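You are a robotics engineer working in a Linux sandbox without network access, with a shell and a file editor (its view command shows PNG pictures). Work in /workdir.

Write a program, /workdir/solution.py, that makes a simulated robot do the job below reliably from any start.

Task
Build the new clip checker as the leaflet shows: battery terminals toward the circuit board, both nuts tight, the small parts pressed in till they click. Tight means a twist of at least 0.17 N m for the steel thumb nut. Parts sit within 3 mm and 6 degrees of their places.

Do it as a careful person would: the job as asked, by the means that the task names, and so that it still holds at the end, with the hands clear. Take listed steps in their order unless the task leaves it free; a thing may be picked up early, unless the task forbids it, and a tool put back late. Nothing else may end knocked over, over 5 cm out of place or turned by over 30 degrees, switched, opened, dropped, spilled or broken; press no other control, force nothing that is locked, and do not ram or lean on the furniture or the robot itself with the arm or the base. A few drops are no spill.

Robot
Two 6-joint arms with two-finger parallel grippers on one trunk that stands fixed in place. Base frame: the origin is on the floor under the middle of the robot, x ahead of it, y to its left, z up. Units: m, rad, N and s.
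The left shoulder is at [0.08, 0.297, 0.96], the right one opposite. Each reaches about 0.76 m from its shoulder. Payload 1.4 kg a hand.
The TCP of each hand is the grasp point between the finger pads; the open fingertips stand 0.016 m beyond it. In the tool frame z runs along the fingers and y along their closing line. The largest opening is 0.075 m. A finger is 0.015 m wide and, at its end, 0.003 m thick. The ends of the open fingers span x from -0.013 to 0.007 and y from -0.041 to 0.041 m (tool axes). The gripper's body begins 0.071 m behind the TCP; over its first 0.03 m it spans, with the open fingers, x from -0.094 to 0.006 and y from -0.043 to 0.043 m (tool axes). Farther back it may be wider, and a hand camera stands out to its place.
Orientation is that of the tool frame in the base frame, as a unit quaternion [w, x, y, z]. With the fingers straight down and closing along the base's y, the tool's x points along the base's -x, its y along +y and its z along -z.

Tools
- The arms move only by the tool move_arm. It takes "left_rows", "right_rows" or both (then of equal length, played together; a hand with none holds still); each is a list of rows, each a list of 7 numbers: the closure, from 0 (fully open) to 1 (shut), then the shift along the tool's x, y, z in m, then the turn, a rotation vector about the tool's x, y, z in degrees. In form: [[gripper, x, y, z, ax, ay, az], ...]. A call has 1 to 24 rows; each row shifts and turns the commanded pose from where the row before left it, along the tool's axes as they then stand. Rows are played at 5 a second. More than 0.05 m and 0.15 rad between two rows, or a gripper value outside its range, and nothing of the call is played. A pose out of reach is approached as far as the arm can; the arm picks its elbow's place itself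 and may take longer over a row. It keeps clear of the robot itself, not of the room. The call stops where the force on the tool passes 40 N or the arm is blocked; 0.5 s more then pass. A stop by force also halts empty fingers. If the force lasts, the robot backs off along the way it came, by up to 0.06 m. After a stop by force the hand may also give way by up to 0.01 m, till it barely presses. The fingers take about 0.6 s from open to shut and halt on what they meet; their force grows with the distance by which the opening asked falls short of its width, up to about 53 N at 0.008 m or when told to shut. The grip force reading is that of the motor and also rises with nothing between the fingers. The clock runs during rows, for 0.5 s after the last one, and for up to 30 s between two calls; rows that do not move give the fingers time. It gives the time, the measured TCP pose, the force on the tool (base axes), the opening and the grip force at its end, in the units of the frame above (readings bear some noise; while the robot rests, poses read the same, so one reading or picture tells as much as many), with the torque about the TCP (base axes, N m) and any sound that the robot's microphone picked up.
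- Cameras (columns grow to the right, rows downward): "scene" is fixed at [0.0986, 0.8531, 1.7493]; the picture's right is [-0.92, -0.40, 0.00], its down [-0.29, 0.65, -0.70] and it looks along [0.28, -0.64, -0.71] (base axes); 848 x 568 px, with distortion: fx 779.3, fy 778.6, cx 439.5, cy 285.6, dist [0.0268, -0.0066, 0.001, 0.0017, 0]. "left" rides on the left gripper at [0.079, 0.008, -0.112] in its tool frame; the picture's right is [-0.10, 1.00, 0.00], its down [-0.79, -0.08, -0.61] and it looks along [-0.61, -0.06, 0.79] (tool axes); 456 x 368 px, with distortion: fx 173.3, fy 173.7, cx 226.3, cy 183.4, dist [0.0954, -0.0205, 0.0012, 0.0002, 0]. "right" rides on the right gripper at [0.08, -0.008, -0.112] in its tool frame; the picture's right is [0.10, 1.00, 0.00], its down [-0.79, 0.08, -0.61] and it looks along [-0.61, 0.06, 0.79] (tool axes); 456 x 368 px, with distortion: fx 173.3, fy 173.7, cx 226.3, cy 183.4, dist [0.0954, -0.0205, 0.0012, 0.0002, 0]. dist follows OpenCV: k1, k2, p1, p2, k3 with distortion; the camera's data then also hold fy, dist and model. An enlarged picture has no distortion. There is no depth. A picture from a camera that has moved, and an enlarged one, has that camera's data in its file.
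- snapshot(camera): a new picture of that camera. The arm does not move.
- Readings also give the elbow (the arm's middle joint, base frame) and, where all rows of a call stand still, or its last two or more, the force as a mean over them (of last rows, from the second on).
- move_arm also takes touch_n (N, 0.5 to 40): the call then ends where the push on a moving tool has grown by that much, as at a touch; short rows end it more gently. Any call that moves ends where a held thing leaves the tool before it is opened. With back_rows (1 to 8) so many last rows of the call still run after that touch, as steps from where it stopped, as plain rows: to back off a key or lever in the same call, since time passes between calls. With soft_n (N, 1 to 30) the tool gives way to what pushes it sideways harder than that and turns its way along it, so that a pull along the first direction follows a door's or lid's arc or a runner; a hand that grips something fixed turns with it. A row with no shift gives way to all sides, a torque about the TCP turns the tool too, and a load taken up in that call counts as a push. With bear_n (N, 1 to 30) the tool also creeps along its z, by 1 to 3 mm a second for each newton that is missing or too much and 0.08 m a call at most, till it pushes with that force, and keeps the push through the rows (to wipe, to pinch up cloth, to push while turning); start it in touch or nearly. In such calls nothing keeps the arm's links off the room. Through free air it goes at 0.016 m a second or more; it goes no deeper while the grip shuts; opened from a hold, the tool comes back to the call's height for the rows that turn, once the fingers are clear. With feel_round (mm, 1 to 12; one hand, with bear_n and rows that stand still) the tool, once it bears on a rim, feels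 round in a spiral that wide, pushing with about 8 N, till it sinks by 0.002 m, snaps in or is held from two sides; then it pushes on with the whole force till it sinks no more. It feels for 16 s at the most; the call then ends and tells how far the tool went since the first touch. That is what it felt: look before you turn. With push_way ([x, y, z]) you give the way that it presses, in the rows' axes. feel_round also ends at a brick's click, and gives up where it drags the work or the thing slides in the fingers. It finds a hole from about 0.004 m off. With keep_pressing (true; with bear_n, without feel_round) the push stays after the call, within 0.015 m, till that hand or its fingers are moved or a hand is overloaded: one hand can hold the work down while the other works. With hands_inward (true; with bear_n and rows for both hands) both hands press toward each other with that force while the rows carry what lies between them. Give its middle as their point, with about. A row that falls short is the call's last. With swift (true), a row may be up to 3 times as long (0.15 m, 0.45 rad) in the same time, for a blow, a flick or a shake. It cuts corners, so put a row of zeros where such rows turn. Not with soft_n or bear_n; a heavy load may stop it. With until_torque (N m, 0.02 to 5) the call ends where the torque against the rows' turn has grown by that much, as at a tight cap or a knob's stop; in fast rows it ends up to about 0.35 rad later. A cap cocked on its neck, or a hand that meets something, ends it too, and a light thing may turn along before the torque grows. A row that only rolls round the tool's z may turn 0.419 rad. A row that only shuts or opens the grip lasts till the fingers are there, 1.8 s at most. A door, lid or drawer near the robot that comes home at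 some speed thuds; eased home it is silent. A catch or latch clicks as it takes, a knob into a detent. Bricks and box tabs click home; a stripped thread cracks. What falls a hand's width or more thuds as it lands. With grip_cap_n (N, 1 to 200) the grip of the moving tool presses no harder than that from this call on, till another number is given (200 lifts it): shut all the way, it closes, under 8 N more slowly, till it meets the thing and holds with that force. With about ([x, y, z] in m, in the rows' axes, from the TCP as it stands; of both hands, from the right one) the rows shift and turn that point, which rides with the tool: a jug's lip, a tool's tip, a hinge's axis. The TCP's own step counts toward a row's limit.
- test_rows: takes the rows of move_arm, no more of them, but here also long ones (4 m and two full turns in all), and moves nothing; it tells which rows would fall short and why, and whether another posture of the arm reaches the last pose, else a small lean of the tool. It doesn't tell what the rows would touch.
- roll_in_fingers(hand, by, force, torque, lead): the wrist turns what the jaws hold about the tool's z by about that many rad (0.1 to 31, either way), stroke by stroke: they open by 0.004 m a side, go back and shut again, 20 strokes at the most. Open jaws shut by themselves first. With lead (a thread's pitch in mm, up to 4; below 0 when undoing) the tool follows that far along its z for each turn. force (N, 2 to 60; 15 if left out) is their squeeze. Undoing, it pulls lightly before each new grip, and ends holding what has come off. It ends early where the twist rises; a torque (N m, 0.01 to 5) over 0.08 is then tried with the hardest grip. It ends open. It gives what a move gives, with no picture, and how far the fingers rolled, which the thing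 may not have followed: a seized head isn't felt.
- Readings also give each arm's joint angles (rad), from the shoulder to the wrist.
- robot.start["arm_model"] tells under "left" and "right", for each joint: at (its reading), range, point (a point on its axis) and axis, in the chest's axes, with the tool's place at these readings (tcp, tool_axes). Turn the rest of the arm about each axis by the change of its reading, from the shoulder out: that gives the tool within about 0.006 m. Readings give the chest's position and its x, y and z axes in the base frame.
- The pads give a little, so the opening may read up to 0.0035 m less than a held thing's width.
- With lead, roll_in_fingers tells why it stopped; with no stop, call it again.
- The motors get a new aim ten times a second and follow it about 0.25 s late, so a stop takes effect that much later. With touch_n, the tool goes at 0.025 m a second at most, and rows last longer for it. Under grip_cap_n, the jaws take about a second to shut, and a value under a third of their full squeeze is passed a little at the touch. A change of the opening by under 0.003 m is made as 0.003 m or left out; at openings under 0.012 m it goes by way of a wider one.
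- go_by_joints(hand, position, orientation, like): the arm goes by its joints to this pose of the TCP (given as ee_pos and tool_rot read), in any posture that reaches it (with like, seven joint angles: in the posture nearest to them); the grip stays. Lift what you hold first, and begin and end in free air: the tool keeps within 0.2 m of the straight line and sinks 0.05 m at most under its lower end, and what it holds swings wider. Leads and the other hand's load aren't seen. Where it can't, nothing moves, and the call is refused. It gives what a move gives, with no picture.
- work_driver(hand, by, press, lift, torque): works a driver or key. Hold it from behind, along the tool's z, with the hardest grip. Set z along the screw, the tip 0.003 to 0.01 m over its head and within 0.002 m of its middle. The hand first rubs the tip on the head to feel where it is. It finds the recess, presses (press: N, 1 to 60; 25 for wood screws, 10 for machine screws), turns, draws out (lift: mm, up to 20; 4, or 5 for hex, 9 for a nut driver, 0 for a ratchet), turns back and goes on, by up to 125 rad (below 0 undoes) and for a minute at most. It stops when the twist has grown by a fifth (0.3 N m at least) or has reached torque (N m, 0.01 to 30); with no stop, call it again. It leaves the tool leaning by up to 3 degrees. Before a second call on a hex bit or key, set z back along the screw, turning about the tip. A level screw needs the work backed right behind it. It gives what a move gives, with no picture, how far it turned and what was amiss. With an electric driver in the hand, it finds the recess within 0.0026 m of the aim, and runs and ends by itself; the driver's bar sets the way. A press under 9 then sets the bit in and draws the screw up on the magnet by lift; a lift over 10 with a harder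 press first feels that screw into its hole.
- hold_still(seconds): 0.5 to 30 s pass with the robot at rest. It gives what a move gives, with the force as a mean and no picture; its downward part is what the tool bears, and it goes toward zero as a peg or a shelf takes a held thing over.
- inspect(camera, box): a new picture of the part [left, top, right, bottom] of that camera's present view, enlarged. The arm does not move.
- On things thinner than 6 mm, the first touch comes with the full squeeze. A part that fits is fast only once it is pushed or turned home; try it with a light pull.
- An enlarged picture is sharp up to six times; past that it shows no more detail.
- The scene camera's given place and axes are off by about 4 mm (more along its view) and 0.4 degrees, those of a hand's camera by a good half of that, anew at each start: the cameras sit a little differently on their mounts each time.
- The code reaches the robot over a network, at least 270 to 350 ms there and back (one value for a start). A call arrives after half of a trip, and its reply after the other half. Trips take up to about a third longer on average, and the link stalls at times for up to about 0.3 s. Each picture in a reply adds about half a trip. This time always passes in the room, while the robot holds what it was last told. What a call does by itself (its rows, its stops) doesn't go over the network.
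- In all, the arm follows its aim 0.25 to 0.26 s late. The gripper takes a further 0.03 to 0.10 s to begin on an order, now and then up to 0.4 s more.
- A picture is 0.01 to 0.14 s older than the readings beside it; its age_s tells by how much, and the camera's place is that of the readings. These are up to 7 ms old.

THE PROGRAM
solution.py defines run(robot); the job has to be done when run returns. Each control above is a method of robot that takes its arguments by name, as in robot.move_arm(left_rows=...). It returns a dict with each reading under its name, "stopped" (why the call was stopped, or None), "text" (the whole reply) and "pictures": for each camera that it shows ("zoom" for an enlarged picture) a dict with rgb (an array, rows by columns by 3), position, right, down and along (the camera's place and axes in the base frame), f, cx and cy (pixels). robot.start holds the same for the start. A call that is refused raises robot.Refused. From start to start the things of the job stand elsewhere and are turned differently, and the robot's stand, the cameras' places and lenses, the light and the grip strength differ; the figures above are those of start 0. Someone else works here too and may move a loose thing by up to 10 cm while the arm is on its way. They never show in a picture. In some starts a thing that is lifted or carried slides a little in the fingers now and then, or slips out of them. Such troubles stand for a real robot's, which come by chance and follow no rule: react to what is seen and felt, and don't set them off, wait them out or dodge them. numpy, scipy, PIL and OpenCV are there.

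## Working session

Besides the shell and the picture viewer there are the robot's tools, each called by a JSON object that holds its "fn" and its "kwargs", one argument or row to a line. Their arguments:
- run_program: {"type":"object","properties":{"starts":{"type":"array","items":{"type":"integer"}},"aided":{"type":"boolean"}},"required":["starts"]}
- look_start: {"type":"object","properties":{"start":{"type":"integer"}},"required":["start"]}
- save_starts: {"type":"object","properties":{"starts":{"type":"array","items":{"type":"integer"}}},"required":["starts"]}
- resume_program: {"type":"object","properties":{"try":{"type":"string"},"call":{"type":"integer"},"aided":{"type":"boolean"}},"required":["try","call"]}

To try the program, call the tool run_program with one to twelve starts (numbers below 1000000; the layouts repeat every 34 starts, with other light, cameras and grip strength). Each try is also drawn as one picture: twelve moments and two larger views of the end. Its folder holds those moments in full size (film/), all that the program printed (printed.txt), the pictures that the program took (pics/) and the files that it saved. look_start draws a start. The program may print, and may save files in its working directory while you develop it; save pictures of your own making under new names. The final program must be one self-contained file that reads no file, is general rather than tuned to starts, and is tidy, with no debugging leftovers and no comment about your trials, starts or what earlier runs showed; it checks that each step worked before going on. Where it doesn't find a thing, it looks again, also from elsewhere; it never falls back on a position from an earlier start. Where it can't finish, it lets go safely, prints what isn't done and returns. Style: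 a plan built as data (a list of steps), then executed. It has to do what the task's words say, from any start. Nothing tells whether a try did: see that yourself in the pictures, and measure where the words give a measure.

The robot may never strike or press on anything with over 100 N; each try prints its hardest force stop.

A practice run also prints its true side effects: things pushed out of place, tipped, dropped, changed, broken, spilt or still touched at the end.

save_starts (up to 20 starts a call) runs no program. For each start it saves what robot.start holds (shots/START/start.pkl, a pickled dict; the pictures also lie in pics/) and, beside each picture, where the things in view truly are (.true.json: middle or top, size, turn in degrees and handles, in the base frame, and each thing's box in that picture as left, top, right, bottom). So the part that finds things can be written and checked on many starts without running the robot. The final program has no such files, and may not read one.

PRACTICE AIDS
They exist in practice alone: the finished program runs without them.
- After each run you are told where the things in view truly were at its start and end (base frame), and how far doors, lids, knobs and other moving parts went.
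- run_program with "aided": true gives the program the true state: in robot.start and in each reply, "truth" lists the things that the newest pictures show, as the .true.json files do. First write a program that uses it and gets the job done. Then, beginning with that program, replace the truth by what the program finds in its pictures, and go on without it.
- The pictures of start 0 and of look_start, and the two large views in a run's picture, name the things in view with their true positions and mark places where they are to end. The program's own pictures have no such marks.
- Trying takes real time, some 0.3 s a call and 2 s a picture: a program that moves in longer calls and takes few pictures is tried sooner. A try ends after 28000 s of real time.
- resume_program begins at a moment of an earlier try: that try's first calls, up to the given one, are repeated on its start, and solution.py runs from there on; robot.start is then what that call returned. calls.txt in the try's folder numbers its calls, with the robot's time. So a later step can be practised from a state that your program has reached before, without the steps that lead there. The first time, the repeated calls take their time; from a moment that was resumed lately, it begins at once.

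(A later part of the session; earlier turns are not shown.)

{"fn": "run_program", "kwargs": {
  "starts": [8,17,19,1]
}}

```text
start 8: the program ran to its end; ended at 560 s after 359 calls; force stops 0; side effects: none; picture: runs/026_start8/film.png
truly, at the start (base frame, m): ballast block middle [0.245, 0.074, 0.754], turned -4.0 degrees; block battery middle [0.303, 0.143, 0.758], turned 65.0 degrees; circuit board middle [0.497, -0.008, 0.759], turned -90.0 degrees; checker panel middle [0.45, 0.336, 0.757], turned 0.0 degrees; plug-in relay middle [0.356, 0.001, 0.759], turned 149.0 degrees; buzzer middle [0.589, -0.124, 0.748], turned -95.0 degrees; test nest middle [0.544, 0.113, 0.761], turned 92.0 degrees; rocker unit middle [0.349, 0.145, 0.759], turned -90.0 degrees; test key top middle [0.247, 0.027, 0.748], turned -76.0 degrees; orange lamp lens middle [0.285, -0.047, 0.757], turned 92.0 degrees; green lamp lens middle [0.586, 0.054, 0.747], turned -51.0 degrees; red lamp lens middle [0.243, -0.061, 0.747], turned -105.0 degrees; steel thumb nut middle [0.265, 0.245, 0.757], turned -105.0 degrees; steel thumb nut middle [0.29, 0.417, 0.747], turned 24.0 degrees; orange t-shirt middle [0.41, 0.501, 0.77], its own corners (two of the hem, then the upper outer ends) [[0.357, 0.483, 0.741], [0.369, 0.546, 0.741], [0.398, 0.598, 0.741], [0.456, 0.48, 0.745]], the middle of its top edge [0.4, 0.554, 0.771], 21% lying open; assembly board middle [0.412, 0.13, 0.751], turned -90.0 degrees
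truly, at the end (base frame, m): ballast block middle [0.482, 0.164, 0.762], turned -90.0 degrees; block battery middle [0.431, 0.164, 0.762], turned -90.0 degrees; circuit board middle [0.457, 0.099, 0.769], turned -90.0 degrees; checker panel middle [0.458, 0.13, 0.795], turned -90.0 degrees; plug-in relay middle [0.478, 0.085, 0.771], turned 91.0 degrees; buzzer middle [0.443, 0.085, 0.77], turned 96.0 degrees; test nest middle [0.544, 0.113, 0.761], turned 92.0 degrees; rocker unit middle [0.349, 0.145, 0.759], turned -90.0 degrees; test key top middle [0.247, 0.027, 0.748], turned -76.0 degrees; orange lamp lens middle [0.285, -0.047, 0.757], turned 92.0 degrees; green lamp lens middle [0.586, 0.054, 0.747], turned -51.0 degrees; red lamp lens middle [0.243, -0.061, 0.747], turned -105.0 degrees; steel thumb nut middle [0.265, 0.245, 0.757], turned -105.0 degrees; steel thumb nut middle [0.29, 0.417, 0.747], turned 24.0 degrees; checker case middle [0.457, 0.13, 0.777], turned -90.0 degrees; assembly board middle [0.412, 0.13, 0.751], turned -90.0 degrees
truly, parts that move: sample box lid flap turns from 90 (shut) to 0 (open) degrees: 0 at the start, 0 to 0 on the way, 0 at the end
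solution.py:1538: RuntimeWarning: invalid value encountered in arccos
  trace('ROUTE', part.name, grip.arm.name, 'cost', route.cost, route.parts, 'direct', route.direct, 'lean', np.arccos(-(part.pose @ grip.approach)[2, 2]) / DEG, 'opening', grip.opening, 'tip', move(grip.seat, FINGERTIP * UP) * 1e3)  # dev

start 17: the program ran to its end; ended at 134 s after 103 calls; force stops 0; side effects: checker battery is still touched; picture: runs/026_start17/film.png
truly, at the start (base frame, m): ballast block middle [0.306, -0.05, 0.757], turned 71.0 degrees; block battery middle [0.484, -0.163, 0.758], turned 179.0 degrees; circuit board middle [0.547, -0.108, 0.759], turned -90.0 degrees; checker panel middle [0.519, 0.228, 0.757], turned 174.0 degrees; plug-in relay middle [0.286, 0.003, 0.747], turned -168.0 degrees; buzzer middle [0.365, -0.083, 0.758], turned 63.0 degrees; test nest middle [0.318, 0.291, 0.758], turned -66.0 degrees; rocker unit middle [0.456, -0.097, 0.759], turned 163.0 degrees; test key top middle [0.364, 0.309, 0.749], turned -170.0 degrees; orange lamp lens middle [0.53, -0.182, 0.757], turned 32.0 degrees; green lamp lens middle [0.414, 0.22, 0.757], turned -80.0 degrees; red lamp lens middle [0.344, -0.161, 0.757], turned 45.0 degrees; steel thumb nut middle [0.417, 0.023, 0.757], turned 150.0 degrees; steel thumb nut middle [0.421, -0.03, 0.757], turned 171.0 degrees; folded blue t-shirt middle [0.447, -0.349, 0.77], turned -89.0 degrees; orange t-shirt middle [0.461, 0.401, 0.77], its own corners (two of the hem, then the upper outer ends) [[0.407, 0.383, 0.741], [0.419, 0.446, 0.741], [0.448, 0.497, 0.741], [0.507, 0.379, 0.745]], the middle of its top edge [0.45, 0.454, 0.771], 21% lying open
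truly, at the end (base frame, m): ballast block middle [0.306, -0.05, 0.756], turned 71.0 degrees; block battery middle [0.481, 0.066, 0.766], turned -90.0 degrees; circuit board middle [0.547, -0.108, 0.759], turned -90.0 degrees; checker panel middle [0.519, 0.228, 0.757], turned 174.0 degrees; plug-in relay middle [0.286, 0.003, 0.747], turned -168.0 degrees; buzzer middle [0.365, -0.083, 0.758], turned 63.0 degrees; test nest middle [0.318, 0.292, 0.758], turned -67.0 degrees; rocker unit middle [0.456, -0.097, 0.759], turned 163.0 degrees; test key top middle [0.364, 0.309, 0.749], turned -170.0 degrees; orange lamp lens middle [0.531, -0.181, 0.757], turned 32.0 degrees; green lamp lens middle [0.414, 0.22, 0.757], turned -80.0 degrees; red lamp lens middle [0.344, -0.161, 0.757], turned 45.0 degrees; steel thumb nut middle [0.417, 0.023, 0.757], turned 150.0 degrees; steel thumb nut middle [0.421, -0.03, 0.757], turned 171.0 degrees; checker case middle [0.507, 0.03, 0.777], turned -90.0 degrees; assembly board middle [0.462, 0.03, 0.751], turned -90.0 degrees
truly, parts that move: sample box right lid wing turns from 90 (shut) to 0 (open) degrees: 0 at the start, 0 to 0 on the way, 0 at the end; sample box lid flap turns from 90 (shut) to 0 (open) degrees: 0 at the start, 0 to 0 on the way, 0 at the end
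failed

start 19: the program ran to its end; ended at 253 s after 123 calls; force stops 0; side effects: none; picture: runs/026_start19/film.png
truly, at the start (base frame, m): ballast block middle [0.623, -0.013, 0.755], turned 38.0 degrees; block battery middle [0.635, -0.165, 0.753], turned 41.0 degrees; circuit board middle [0.438, -0.161, 0.759], turned -100.0 degrees; checker panel middle [0.539, 0.212, 0.757], turned 168.0 degrees; plug-in relay middle [0.402, 0.049, 0.759], turned 74.0 degrees; buzzer middle [0.317, -0.125, 0.758], turned 6.0 degrees; test nest middle [0.359, 0.044, 0.761], turned -113.0 degrees; rocker unit middle [0.288, 0.112, 0.747], turned 39.0 degrees; test key top middle [0.541, -0.091, 0.758], turned 9.0 degrees; orange lamp lens middle [0.315, 0.02, 0.757], turned -24.0 degrees; green lamp lens middle [0.627, -0.11, 0.747], turned -168.0 degrees; red lamp lens middle [0.364, -0.149, 0.757], turned 146.0 degrees; steel thumb nut middle [0.296, 0.201, 0.749], turned 136.0 degrees; steel thumb nut middle [0.398, 0.158, 0.757], turned -76.0 degrees; folded blue t-shirt middle [0.447, -0.349, 0.77], turned -89.0 degrees; folded green t-shirt middle [0.453, -0.344, 0.75], turned -91.0 degrees
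truly, at the end (base frame, m): ballast block middle [0.453, -0.098, 0.758], turned 1.0 degrees; block battery middle [0.48, 0.065, 0.762], turned -90.0 degrees; circuit board middle [0.438, -0.161, 0.759], turned -100.0 degrees; checker panel middle [0.539, 0.212, 0.757], turned 168.0 degrees; plug-in relay middle [0.402, 0.049, 0.759], turned 74.0 degrees; buzzer middle [0.317, -0.125, 0.758], turned 6.0 degrees; test nest middle [0.359, 0.044, 0.761], turned -113.0 degrees; rocker unit middle [0.288, 0.112, 0.747], turned 39.0 degrees; test key top middle [0.541, -0.091, 0.758], turned 9.0 degrees; orange lamp lens middle [0.315, 0.02, 0.757], turned -24.0 degrees; green lamp lens middle [0.627, -0.11, 0.747], turned -168.0 degrees; red lamp lens middle [0.364, -0.149, 0.757], turned 146.0 degrees; steel thumb nut middle [0.296, 0.201, 0.748], turned 137.0 degrees; steel thumb nut middle [0.398, 0.158, 0.757], turned -76.0 degrees; assembly board middle [0.462, 0.03, 0.751], turned -90.0 degrees; checker case middle [0.507, 0.03, 0.777], turned -90.0 degrees
truly, parts that move: sample box lid flap turns from 90 (shut) to 0 (open) degrees: 0 at the start, 0 to 0 on the way, 0 at the end; sample box lid turns from 90 (shut) to 0 (open) degrees: 0 at the start, 0 to 0 on the way, 0 at the end
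failed

start 1: the program ran to its end; ended at 586 s after 252 calls; force stops 0; side effects: checker battery is still touched; picture: runs/026_start1/film.png
truly, at the start (base frame, m): ballast block middle [0.239, -0.073, 0.753], turned 37.0 degrees; block battery middle [0.485, -0.082, 0.758], turned -179.0 degrees; circuit board middle [0.578, -0.037, 0.757], turned 34.0 degrees; checker panel middle [0.472, 0.213, 0.757], turned 0.0 degrees; plug-in relay middle [0.519, -0.195, 0.759], turned -10.0 degrees; buzzer middle [0.353, -0.129, 0.758], turned 144.0 degrees; test nest middle [0.297, 0.199, 0.761], turned 92.0 degrees; rocker unit middle [0.361, 0.063, 0.759], turned -136.0 degrees; test key top middle [0.268, 0.107, 0.758], turned -20.0 degrees; orange lamp lens middle [0.283, -0.145, 0.757], turned 151.0 degrees; green lamp lens middle [0.584, -0.252, 0.747], turned 131.0 degrees; red lamp lens middle [0.398, -0.167, 0.757], turned -23.0 degrees; steel thumb nut middle [0.491, 0.299, 0.747], turned 174.0 degrees; steel thumb nut middle [0.346, 0.171, 0.757], turned 126.0 degrees; folded blue t-shirt middle [0.397, -0.349, 0.77], turned -89.0 degrees; folded green t-shirt middle [0.403, -0.344, 0.75], turned -91.0 degrees
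truly, at the end (base frame, m): ballast block middle [0.239, -0.073, 0.753], turned 37.0 degrees; block battery middle [0.431, 0.066, 0.766], turned -90.0 degrees; circuit board middle [0.578, -0.037, 0.757], turned 34.0 degrees; checker panel middle [0.472, 0.213, 0.757], turned 0.0 degrees; plug-in relay middle [0.519, -0.195, 0.759], turned -10.0 degrees; buzzer middle [0.353, -0.129, 0.758], turned 144.0 degrees; test nest middle [0.297, 0.199, 0.761], turned 92.0 degrees; rocker unit middle [0.361, 0.063, 0.759], turned -136.0 degrees; test key top middle [0.268, 0.107, 0.758], turned -20.0 degrees; green lamp lens middle [0.584, -0.252, 0.747], turned 131.0 degrees; red lamp lens middle [0.398, -0.167, 0.757], turned -23.0 degrees; steel thumb nut middle [0.491, 0.299, 0.747], turned 174.0 degrees; steel thumb nut middle [0.346, 0.171, 0.757], turned 126.0 degrees; checker case middle [0.457, 0.03, 0.777], turned -90.0 degrees; assembly board middle [0.412, 0.03, 0.751], turned -90.0 degrees; sample box right lid wing middle [0.302, 0.683, 0.741], turned to 0.0 degrees (shut 90.0, open 0.0)
truly, parts that move: sample box lid flap turns from 90 (shut) to 0 (open) degrees: 0 at the start, 0 to 0 on the way, 0 at the end; sample box right lid wing turns from 90 (shut) to 0 (open) degrees: 0 at the start, 0 to 0 on the way, 0 at the end
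failed
```

```bash
cd /workdir; ls dev dev/src runs | head -120; wc -l dev/src/*
```

```text
dev:
__pycache__
build.py
cs.py
devtools.py
dv.py
ed.py
exp.py
fs.py
kin.py
leaflet.png
m1.py
mock.py
models.py
mosaic.py
p_a.png
p_b.png
p_c.png
p_d.png
rect.py
sheet.py
sheet0.png
sheet1.png
sheet2.png
sheet3.png
sheet4.png
sol.py
src
sv.py
t1.py
t10.py
t11.py
t12.py
t13.py
t14.py
t15.py
t16.py
t17.py
t18.py
t19.py
t2.py
t20.py
t21.py
t22.py
t23.py
t24.py
t25.py
t26.py
t27.py
t28.py
t29.py
t3.py
t30.py
t31.py
t32.py
t33.py
t34.py
t4.py
t5.py
t6.py
t7.py
t8.py
t9.py
tr.py
v.png
vis.py
x_build.py
x_feel.py
x_fric.py
x_probe.py
x_survey.py
x_swing.py

dev/src:
a_geometry.py
b_shapes.py
c_pictures.py
d_arm.py
e_bench.py
f_moving.py
g_finding.py
h_grips.py
i_handling.py
j_building.py
k_plan.py

runs:
002_start1
003_start1
004_start1
005_start1
005_start3
006_start1
006_start13
006_start4
006_start8
007_start1
007_start13
007_start4
007_start8
008_start1
008_start4
008_start9
009_start1
009_start7
009_start9
010_start13
010_start6
011_start0
011_start1
011_start10
011_start11
011_start12
011_start15
011_start4
011_start5
011_start8
012_start0
013_start0
014_start0
   84 dev/src/a_geometry.py
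  128 dev/src/b_shapes.py
  237 dev/src/c_pictures.py
  251 dev/src/d_arm.py
  198 dev/src/e_bench.py
   97 dev/src/f_moving.py
  213 dev/src/g_finding.py
  173 dev/src/h_grips.py
   96 dev/src/i_handling.py
   61 dev/src/j_building.py
   31 dev/src/k_plan.py
 1569 total
```

```bash
cd /workdir/dev/src; cat a_geometry.py b_shapes.py c_pictures.py
```

```text
"""Builds the clip checker with a two-armed robot.

The hand cameras are calibrated on the case, the loose parts are found by fitting their shapes to picture edges,
and the steps of PLAN are carried out one by one: look, plan a grip, move the part, and look again.
"""
import itertools
from contextlib import suppress
from dataclasses import dataclass, field
from functools import cached_property, lru_cache

import cv2
import numpy as np
from scipy.optimize import least_squares
from scipy.spatial.transform import Rotation

MM = 1e-3
DEG = np.pi / 180
UP = np.array([0.0, 0.0, 1.0])
inv, norm = np.linalg.inv, np.linalg.norm


class Trouble(Exception):
    """Something did not go as planned; the step looks again and goes on from what it sees."""


# ---------------------------------------------------------------- Poses

def rot(axis, angle):
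    angle = np.asarray(angle, float)
    j, k = (axis + 1) % 3, (axis + 2) % 3
    R = np.zeros(angle.shape + (3, 3))
    R[..., axis, axis] = 1
    R[..., j, j] = R[..., k, k] = np.cos(angle)
    R[..., k, j], R[..., j, k] = np.sin(angle), -np.sin(angle)
    return R


def pose(R=np.eye(3), p=(0, 0, 0)):
    R, p = np.asarray(R, float), np.asarray(p, float)
    T = np.zeros(np.broadcast_shapes(R.shape[:-2], p.shape[:-1]) + (4, 4))
    T[..., :3, :3], T[..., :3, 3], T[..., 3, 3] = R, p, 1
    return T


def shift(x=0.0, y=0.0, z=0.0):
    return pose(p=np.stack(np.broadcast_arrays(x, y, z), -1))


def move(T, points):
    return points @ np.swapaxes(T[..., :3, :3], -1, -2) + (T[:3, 3] if T.ndim == 2 else T[..., None, :3, 3])


def unit(v):
    return v / np.maximum(norm(v, axis=-1, keepdims=True), 1e-12)


def turn_of(R):
    return Rotation.from_matrix(R[..., :3, :3]).as_rotvec()


def nudge(T, x):
    """Shifts a pose by x[:3] and turns it about its own origin by x[3:], both in the outer axes."""
    return pose(Rotation.from_rotvec(x[..., 3:]).as_matrix() @ T[..., :3, :3], T[..., :3, 3] + x[..., :3])


def offset(A, B):
    """The nudge that leads from pose A to pose B."""
    turn = turn_of(B[..., :3, :3] @ np.swapaxes(A[..., :3, :3], -1, -2))
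    return np.concatenate([B[..., :3, 3] - A[..., :3, 3], turn], -1)


def swing(a, b):
    """The smallest turn that takes the direction a into b, as a rotation vector."""
    axis = np.cross(a, b)
    return unit(axis) * np.arctan2(norm(axis), a @ b)


def grid(*axes):
    return np.stack(np.meshgrid(*axes, indexing='ij'), -1).reshape(-1, len(axes))


def deviation(shifts, turns):
    """A pose's uncertainty from millimetres and degrees, each one number or three."""
    return np.r_[np.ones(3) * shifts * MM, np.ones(3) * turns * DEG]
# ---------------------------------------------------------------- Shapes (all sizes in mm)

def turned(profile, x=0, y=0, z=0, sides=24):
    """Rings of a round body from (radius, height) pairs, listed from below outward and up."""
    a = np.arange(sides) * 2 * np.pi / sides
    return MM * np.array([np.c_[x + r * np.cos(a), y + r * np.sin(a), z + h + 0 * a] for r, h in profile])


def boxed(length, width, profile, x=0, y=0, z=0):
    """Rings of a box from (inset, height) pairs; an inset of None closes the face."""
    corners = np.array([[1, 1], [-1, 1], [-1, -1], [1, -1]])
    halves = [(0, 0) if inset is None else (length / 2 - inset, width / 2 - inset) for inset, _ in profile]
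    return MM * np.array([np.c_[corners * half + (x, y), [z + h] * 4] for half, (_, h) in zip(halves, profile)])


def round_socket(outer, inner, floor, top, x, y):
    return turned([(outer, floor), (outer, top), (inner + 0.9, top), (inner, top - 1), (inner, floor)], x, y)


def box_socket(length, width, wall, floor, top, x, y, chamfer=0.9):
    profile = [(0, floor), (0, top), (wall - chamfer, top), (wall, top - 1.1 * chamfer), (wall, floor)]
    return boxed(length, width, profile, x, y)


def block(length, width, height, foot, top=0.0, x=0):
    """A box about its middle, with chamfers at its foot and its top."""
    profile = [(None, 0), (foot, 0), (0, foot), (0, height - top)] + [(top, height)] * (top > 0) + [(None, height)]
    return boxed(length, width, profile, x, z=-height / 2)


class Shape:
    """A body made of lofted rings, as faces that hide things and edges that can be seen."""

    def __init__(self, *lofts):
        self.lofts, quads, normals, edges = lofts, [], [], []
        for rings in lofts:
            after = np.roll(rings, -1, 1)
            quad = np.stack([rings[:-1], after[:-1], after[1:], rings[1:]], 2)
            n = unit(np.cross(quad[:, :, 2] - quad[:, :, 0], quad[:, :, 3] - quad[:, :, 1]))
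            border = np.zeros(rings.shape[:2] + (1,))
            border[[0, -1]] = 1
            edges.append(np.concatenate([rings, after, np.r_[n[:1], n], np.r_[n, n[-1:]], border], 2))
            edges.append(np.concatenate([rings[:-1], rings[1:], n, np.roll(n, 1, 1), 0 * border[1:]], 2))
            quads.append(quad.reshape(-1, 4, 3))
            normals.append(n.reshape(-1, 3))
        self.quads, self.normals = np.concatenate(quads), np.concatenate(normals)
        e = np.concatenate([edge.reshape(-1, 13) for edge in edges])
        bend = np.where(e[:, 12] > 0, 0, np.sum(e[:, 6:9] * e[:, 9:12], 1))
        keep = (norm(e[:, 3:6] - e[:, :3], axis=1) > 1e-5) & (bend < 0.9999)
        self.ends, self.sides = e[keep, :6].reshape(-1, 2, 3), e[keep, 6:12].reshape(-1, 2, 3)
        self.sharp = bend[keep] < 0.8
        self.points = np.unique(self.quads.reshape(-1, 3).round(6), axis=0)
        self.low, self.high = self.points.min(0), self.points.max(0)
        self.radius = float(norm(self.points, axis=1).max())

    @cached_property
    def bulk(self):
        """Points that stand for the whole body in tests for room."""
        x, y = (np.linspace(a, b, int((b - a) / (9 * MM)) + 2) for a, b in zip(self.low[:2], self.high[:2]))
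        return grid(x, y, [self.low[2], self.high[2]])

    def front_faces(self, T):
        """The faces that look toward a camera at the origin, in its axes."""
        quads, normals = move(T, self.quads), self.normals @ T[:3, :3].T
        keep = (np.sum(normals * quads[:, 0], 1) < 0) & (quads[:, :, 2].min(1) > 4 * MM)
        return quads[keep], normals[keep]


STUD = [(6, 3), (6, 37), (3, 37), (3, 52), (2, 53), (0, 53)]
PEG = [(5.5, 3), (5.5, 9), (3, 9), (3, 15), (1.6, 18), (0, 18)]
STANDOFF = [(5.5, 3), (5.5, 9), (0, 9)]
CASE = Shape(boxed(160, 120, [(0, 0), (0, 37), (3, 37), (3, 3), (None, 3)]),
             box_socket(55.5, 35.8, 2.05, 3, 6, -35, 26, 1.35), box_socket(54, 31.7, 2.05, 3, 6, -35, -26, 1.35),
             turned(PEG, 15, 36), turned(PEG, 43, -36), turned(STANDOFF, 51, 36), turned(STANDOFF, 11, -36),
             turned(STUD, -70, 12), turned(STUD, 70, 12))
BOARD = Shape(boxed(56, 88, [(None, 0), (0, 0), (0, 1.6), (None, 1.6)]),
              turned([(3.4, 1.6), (3.4, 0)], -16, 36), turned([(3.4, 1.6), (3.4, 0)], 12, -36),
              boxed(14.8, 21.8, [(0, 1.6), (0, 18.2), (None, 18.2)], -13.6, 0),
              box_socket(19.8, 23.8, 1.95, 1.6, 6.6, 14, 21), round_socket(11.5, 8.45, 1.6, 6.6, 14, -14.1))
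PANEL = Shape(boxed(160, 120, [(None, 0), (0, 0), (0, 3), (None, 3)]),
              *[turned([(3.55, 3), (3.55, 0)], x, 12) for x in (-70, 70)],
              box_socket(37.8, 35.7, 3.45, 3, 14, -25, 18), box_socket(28.75, 21.65, 2.9, 3, 8, -35, -37),
              *[round_socket(10.4, 7.45, 3, 8, 22, y) for y in (40, 12, -16)], round_socket(12.45, 9.45, 3, 8, 19, -43))
BATTERY = Shape(block(46, 26, 17, 0.85, 0.85, x=-1.5),
                *[turned([(3.1, 21.5), (3.1, 24.5), (0, 24.5)], y, sides=16)[..., [2, 0, 1]] for y in (-6.3, 6.3)])
GOLD_BAND = grid([10, 21.5], [-13, 13], [-7.5, 7.5]) * MM
BALLAST = Shape(block(50, 30, 16, 0.8, 0.8))
RELAY = Shape(block(15, 19, 18, 1))
NEST = Shape(np.r_[block(30, 28, 22.6, 0.8)[:-1], boxed(11.7, 9, [(0, 11.3), (0, -1.2), (None, -1.2)])])
ROCKER_TOP = [boxed(9, 10.8, [(0, 6), (0, 6.9), (None, 6.9)], x) for x in (-4.5, 4.5)]
for half in ROCKER_TOP:
    half[1:, :, 2] += abs(half[1:, :, 0]) * 0.21
ROCKER = Shape(block(22, 15, 15, 1) - 1.5 * MM * UP, *ROCKER_TOP)
BUZZER = Shape(turned([(0, 0), (7.1, 0), (8, 1), (8, 16), (1.6, 16), (1.6, 16.2), (0, 16.2)], z=-8))
KEY = Shape(turned([(0, 0), (8, 0), (9, 1), (9, 16), (8, 17), (0, 17)], z=-8.5))
LENS = Shape(turned([(0, 0), (6.1, 0), (7, 0.9), (7, 13.8), (5.8, 16.3), (3.6, 17.4), (0, 18)], z=-9))
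NUT = Shape(turned([(3.25, 0.8), (4.1, 0), (7, 0), (7, 4), (11.4, 4), (12.2, 5), (12.2, 13), (11.4, 14), (3.25, 14),
                    (3.25, 0.8)], z=-7))

# A finger's cross-sections in the tool frame: z, back x, front x, inner y and outer y from the pad.
FINGER = np.array([[-62, -94, 8, 3.3, 27.5], [-48, -64, 7.7, 2.6, 21.8], [-33, -46.5, 7.4, 1.9, 15.7],
                   [-11, -28.2, 7, 0.75, 7.4], [16, -5.5, 6.5, 0.15, 3]])
FINGERTIP, WIDEST = 16 * MM, 75 * MM


def fingers(opening):
    lofts = []
    for side in (-1, 1):
        rings = [boxed(front - back, outer - inner, [(0, z)], (front + back) / 2,
                       side * (opening / MM + inner + outer) / 2)[0] for z, back, front, inner, outer in FINGER]
        lofts.append(np.array(rings + [np.tile(rings[-1].mean(0), (4, 1))]))
    return Shape(*lofts)


@lru_cache(None)
def hand_points(opening):
    """Points on the fingers' ends, and on the rest of the hand with its camera, for an opening in whole mm."""
    def section(z, count):
        back, front, inner, outer = (np.interp(z, FINGER[:, 0], column) for column in FINGER.T[1:])
        y = opening / 2 + np.array([inner, outer])
        return grid(np.linspace(back, front, count), np.r_[y, -y], [z])

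    ends = [section(z, 5 + (16 - z) // 4) for z in (16, 13, 10, 6, 2, -3, -8, -14)]
    rest = [section(z, 9) for z in (-22, -30, -38, -46, -54, -62)]
    rest.append(grid(np.linspace(-94, 6, 10), np.linspace(-1, 1, 9) * max(43, opening / 2 + 28), [-66, -90]))
    rest.append(grid([68, 84, 100], [-22, -8, 8, 22], [-98, -130]))
    rest.append(grid([-90, -74, -44, -14, 14, 40], [-28, 0, 28], [-112]))
    return np.concatenate(ends) * MM, np.concatenate(rest) * MM
# ---------------------------------------------------------------- Fitting shapes to pictures

def covered(points, faces):
    """Which points (camera axes) lie behind one of the faces."""
    quads, normals = (np.concatenate(part) for part in zip(*faces))
    ray, flat = points[:, :2] / points[:, 2:], quads[..., :2] / quads[..., 2:]
    low, high = flat.min(1), flat.max(1)
    i, j = np.nonzero((ray[:, :1] > low[:, 0]) & (ray[:, :1] < high[:, 0])
                      & (ray[:, 1:] > low[:, 1]) & (ray[:, 1:] < high[:, 1]))
    side, rel = np.roll(flat, -1, 1)[j] - flat[j], ray[i, None] - flat[j]
    inside = (side[..., 0] * rel[..., 1] - side[..., 1] * rel[..., 0] <= 1e-14).all(1)
    behind = np.sum(normals[j] * (points[i] - quads[j, 0]), 1) < -0.1 * MM
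    return np.bincount(i[inside & behind], minlength=len(points)) > 0


class Picture:
    """An undistorted picture with its camera's pose and its colour gradients."""

    def __init__(self, rgb, f, centre, camera, white):
        self.rgb, self.f, self.centre, self.white = rgb, f, np.array(centre, float), white
        self.size = np.array(rgb.shape[1::-1])
        tone = cv2.GaussianBlur(np.log(rgb.astype(np.float32) + 25), (0, 0), 0.9)
        self.gx, self.gy = (cv2.Sobel(tone, cv2.CV_32F, d, 1 - d, scale=1 / 8) for d in (1, 0))
        self.products = [(a * b).sum(2) for a, b in ((self.gx, self.gx), (self.gy, self.gy), (self.gx, self.gy))]
        self.noise = max(float(np.median(np.sqrt(self.products[0] + self.products[1])[::4, ::4])), 0.003)
        self.maps = {}
        self.stand(camera)

    def stand(self, camera):
        self.camera, self.view, self.screens = camera, inv(camera), []

    def hide_behind(self, things):
        """Edges behind these shapes, each with its pose, are not looked for."""
        self.screens = [shape.front_faces(self.view @ T) for shape, T in things]

    def pixels(self, local):
        return local[..., :2] / local[..., 2:] * self.f + self.centre

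    def project(self, points):
        return self.pixels(move(self.view, points))

    def scale(self, point):
        """Pixels per metre at a point."""
        return self.f / max(move(self.view, point)[2], 0.05)

    def on_level(self, pixel, z):
        ray = self.camera[:3, :3] @ np.r_[(pixel - self.centre) / self.f, 1]
        return self.camera[:3, 3] + ray * (z - self.camera[2, 3]) / ray[2]

    def shows(self, point, border):
        """Whether a point is in plain view, with a border (m) round it."""
        local, rim = move(self.view, point), border * self.scale(point)
        px = self.pixels(local)
        return (local[2] > 0 and (px > rim).all() and (px < self.size - rim).all()
                and not (self.screens and covered(local[None], self.screens)[0]))

    def colour(self, points, percentile=50):
        """The colour within the outline of these points."""
        mask = np.zeros(self.rgb.shape[:2], np.uint8)
        cv2.fillConvexPoly(mask, cv2.convexHull(self.project(points).astype(np.int32)), 1)
        return np.percentile(self.rgb[mask > 0], percentile, axis=0) if mask.any() else self.white

    def tint(self, points):
        """How much redder and bluer than white the picture is there."""
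        level = np.log((self.colour(points) + 10) / (self.white + 10))
        return level[::2] - level[1]

    @cached_property
    def spots(self):
        """Points over the bench where edges of several directions come together: things may lie there."""
        scale = self.scale(self.on_level(self.size / 2, MAT))
        xx, yy, xy = self.products
        weight = (xx + yy) / (xx + yy + (3 * self.noise) ** 2) ** 2
        xx, yy, xy = (cv2.GaussianBlur(layer * weight, (0, 0), 5.5 * MM * scale) for layer in self.products)
        corner = ((xx + yy) / 2 - np.hypot((xx - yy) / 2, xy)) * scale
        rows, cols = np.nonzero((corner == cv2.dilate(corner, np.ones((13, 13)))) & (corner > 120))
        return [self.on_level(np.array(px), MAT + 5 * MM) for px in zip(cols, rows)]

    def outline(self, shape, T, spacing):
        """Points along the visible edges of a shape: in its own frame, as pixels, and their normals."""
        M = self.view @ T
        ends = move(M, shape.ends)
        front = np.einsum('eki,ei->ek', shape.sides @ M[:3, :3].T, ends[:, 0] + ends[:, 1]) < 0
        use = np.nonzero(np.where(shape.sharp, front[:, 0] | front[:, 1], front[:, 0] != front[:, 1])
                         & (ends[:, :, 2].min(1) > 0.01))[0]
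        flat = self.pixels(ends[use])
        along = flat[:, 1] - flat[:, 0]
        stops = np.r_[0, np.cumsum(np.minimum(norm(along, axis=1), 2000))]
        at = np.arange(spacing / 2, stops[-1], spacing)
        k = np.searchsorted(stops, at) - 1
        t = ((at - stops[k]) / (stops[k + 1] - stops[k]))[:, None]
        own = shape.ends[use[k], 0] * (1 - t) + shape.ends[use[k], 1] * t
        local = move(M, own)
        px = self.pixels(local)
        keep = np.nonzero(((px > 3) & (px < self.size - 4)).all(1))[0]
        keep = keep[~covered(local[keep], [shape.front_faces(M)] + self.screens)]
        return own[keep], px[keep], unit(along[k[keep]])[:, ::-1] * (1, -1)

    def strength(self, across, lengthwise):
        g = np.maximum(across - 0.7 * lengthwise, 0) ** 2
        return g / (g + (2.5 * self.noise) ** 2)

    def edges_near(self, px, normal, reach):
        """Offsets and strengths of the picture's edges along each normal."""
        steps = np.arange(-reach - 1, reach + 2)
        tangent = normal[:, ::-1] * (1, -1)
        gx = gy = 0
        for aside in (-1.5, 0, 1.5):
            at = (px[:, None] + steps[:, None] * normal[:, None] + aside * tangent[:, None]).astype(np.float32)
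            gx, gy = (g + cv2.remap(src, at, None, cv2.INTER_LINEAR) / 3 for g, src in ((gx, self.gx), (gy, self.gy)))
        nx, ny = normal.T[:, :, None, None].astype(np.float32)
        across, lengthwise = norm(gx * nx + gy * ny, axis=2), norm(gx * ny - gy * nx, axis=2)
        a, b, c = across[:, :-2], across[:, 1:-1], across[:, 2:]
        value = self.strength(b, lengthwise[:, 1:-1]) * ((b >= a) & (b > c)) * (0.6 + 0.4 * b / (b + 15 * self.noise))
        place = steps[1:-1] + np.clip((c - a) / np.maximum(4 * b - 2 * a - 2 * c, 1e-9), -0.5, 0.5)
        best = np.argsort(-value, 1)[:, :min(5, reach + 1)]
        return np.take_along_axis(place, best, 1), np.take_along_axis(value, best, 1)

    @cached_property
    def directed_edges(self):
        """Edge strength in each of eight directions."""
        xx, yy, xy = self.products
        angle = np.arange(8, dtype=np.float32)[:, None, None] * np.pi / 8
        c, s = np.cos(angle), np.sin(angle)
        across = np.maximum(xx * c * c + 2 * xy * c * s + yy * s * s, 0)
        value = self.strength(np.sqrt(across), 2.2 * np.sqrt(np.maximum(xx + yy - across, 0)))
        return [cv2.blur(layer, (3, 3)) for layer in value]

    def slide(self, shape, T, reach, cell):
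        """Slides a shape's outline by up to reach (m), in cells of so many pixels: the best worth and pose."""
        scale = self.scale(T[:3, 3])
        n = int(reach * scale / cell / 2) * 2 + 2
        if (cell, n) not in self.maps:
            maps = [cv2.blur(cv2.dilate(layer, np.ones((cell + 1 | 1,) * 2)), (cell | 1,) * 2)[::cell, ::cell]
                    for layer in self.directed_edges]
            maps = np.pad([m - 0.5 * cv2.blur(m, (15, 15)) - 0.15 for m in maps], ((0, 0), (n, n + 1), (n, n + 1)))
            self.maps = {(cell, n): np.lib.stride_tricks.sliding_window_view(maps, (2 * n + 1,) * 2, (1, 2))}
        spacing = max(cell * 1.5, shape.radius * scale / 16)
        _, px, normal = self.outline(shape, T, spacing)
        way = np.round(np.arctan2(normal[:, 1], normal[:, 0]) / np.pi * 8).astype(int) % 8
        col, row = np.round(px / cell).astype(int).T
        total = self.maps[cell, n][way, row, col].sum(0) * spacing / scale / MM
        row, col = np.unravel_index(np.argmax(total), total.shape)
        return total[row, col], pose(T[:3, :3], self.on_level(
            self.project(T[:3, 3]) + (np.array([col, row]) - n) * cell, T[2, 3]))


@dataclass
class Fit:
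    """A pose, the share of its visible edges that the pictures show, and the length of those edges in mm.

    slips tells by how many pixels each picture lies off.
    """
    pose: np.ndarray
    share: float
    length: float
    slips: np.ndarray

    @property
    def worth(self):
        return (self.share - 0.2) * self.length


def refine(shape, T, pictures, spread, prior=None, reaches=(8, 4, 3), slack=0.01 * MM, axes=np.eye(3), slips=0.0):
    """Fits a shape's pose to the edges in pictures.

    spread is the prior's deviation along the given axes; slack is how far each camera's aim may be off.
    """
    prior = T if prior is None else prior
    scales = np.array([picture.scale(T[:3, 3]) for picture in pictures])
    both = np.kron(np.eye(2), axes)
    stiff = np.diag(np.r_[np.zeros(6), np.repeat((slack * scales) ** -2.0, 2)])
    stiff[:6, :6] = both @ np.diag(spread ** -2.0) @ both.T
    slips = slips + np.zeros((len(pictures), 2))

    def matches(reach):
        for k, picture in enumerate(pictures):
            spacing = max(2.5, min(shape.radius * scales[k], 300) / 36)
            own, px, normal = picture.outline(shape, T, spacing)
            if len(own) > 5:
                yield k, spacing, own, px + slips[k], normal, *picture.edges_near(px + slips[k], normal, reach)

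    for reach in reaches:
        found = list(matches(reach))
        for sigma, haste in zip(reach * np.array([0.5, 0.38, 0.29, 0.22]), (1.3, 1.3, 1.3, 1)):
            H, b = stiff.copy(), stiff @ np.r_[offset(T, prior), -slips.ravel()]
            for k, _, own, px, normal, places, values in found:
                lever = own @ T[:3, :3].T
                local = move(pictures[k].view, lever + T[:3, 3])
                g = np.c_[normal, -np.sum(normal * local[:, :2] / local[:, 2:], 1)] * pictures[k].f / local[:, 2:]
                g = g @ pictures[k].view[:3, :3]
                J = np.c_[g, np.cross(lever, g), np.zeros((len(g), slips.size))]
                J[:, 6 + 2 * k:8 + 2 * k] = normal
                miss = places - np.sum((pictures[k].pixels(local) + slips[k] - px) * normal, 1)[:, None]
                like = values * np.exp(-0.5 * (miss / sigma) ** 2)
                weight = like / (like.sum(1, keepdims=True) + 0.12) / (4 * sigma ** 2)
                H += J.T @ (J * weight.sum(1)[:, None])
                b += J.T @ np.sum(weight * miss, 1)
            step = haste * np.linalg.solve(H, b)
            T, slips = nudge(T, step[:6]), slips + step[6:].reshape(-1, 2)
    seen = length = 0.0
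    for k, spacing, own, _, _, places, values in matches(3):
        piece = spacing / scales[k] / MM / len(pictures)
        seen += (values * np.exp(-0.5 * (places / 1.1) ** 2)).max(1).sum() * piece
        length += len(own) * piece
    return Fit(T, seen / max(length, 1e-9), length, slips)


def best_of(fits):
    return max(fits, key=lambda fit: fit.worth)


def polish(shape, fit, pictures, spread, jolt, tries, prior=None, **options):
    """Fits again from jolted poses, to get out of a match with the wrong one of two near edges."""
    prior = fit.pose if prior is None else prior
    axes = np.kron(np.eye(2), options.get('axes', np.eye(3)))
    for x in np.random.default_rng(0).normal(size=(tries, 6)) * jolt:
        start = nudge(fit.pose, axes @ x)
        fit = best_of([fit, refine(shape, start, pictures, spread, prior, slips=fit.slips, **options)])
    return fit


def locate(shape, guesses, pictures, reach, spread, keep, **options):
    """Slides each guessed pose over the pictures and refines the most promising ones. Gives the best fit."""
    first = pictures[0]
    cell = int(np.clip(round(first.scale(guesses[0][:3, 3]) * (0.7 * MM + shape.radius * 0.025)), 2, 5))
    leaders = sorted((first.slide(shape, T, reach, cell) for T in guesses), key=lambda slid: -slid[0])
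    starts = []
    for worth, T in leaders[:keep * len(pictures)]:
        slips = [(0, 0)]
        for picture in pictures[1:]:
            more, there = picture.slide(shape, T, 6 * MM, cell)
            worth += more
            slips.append(picture.project(there[:3, 3]) - picture.project(T[:3, 3]))
        starts.append((worth, T, np.array(slips)))
    return best_of(refine(shape, T, pictures, spread, reaches=(2 * cell + 3, cell + 2, 3), slips=slips, **options)
                   for _, T, slips in sorted(starts, key=lambda start: -start[0])[:keep])
```

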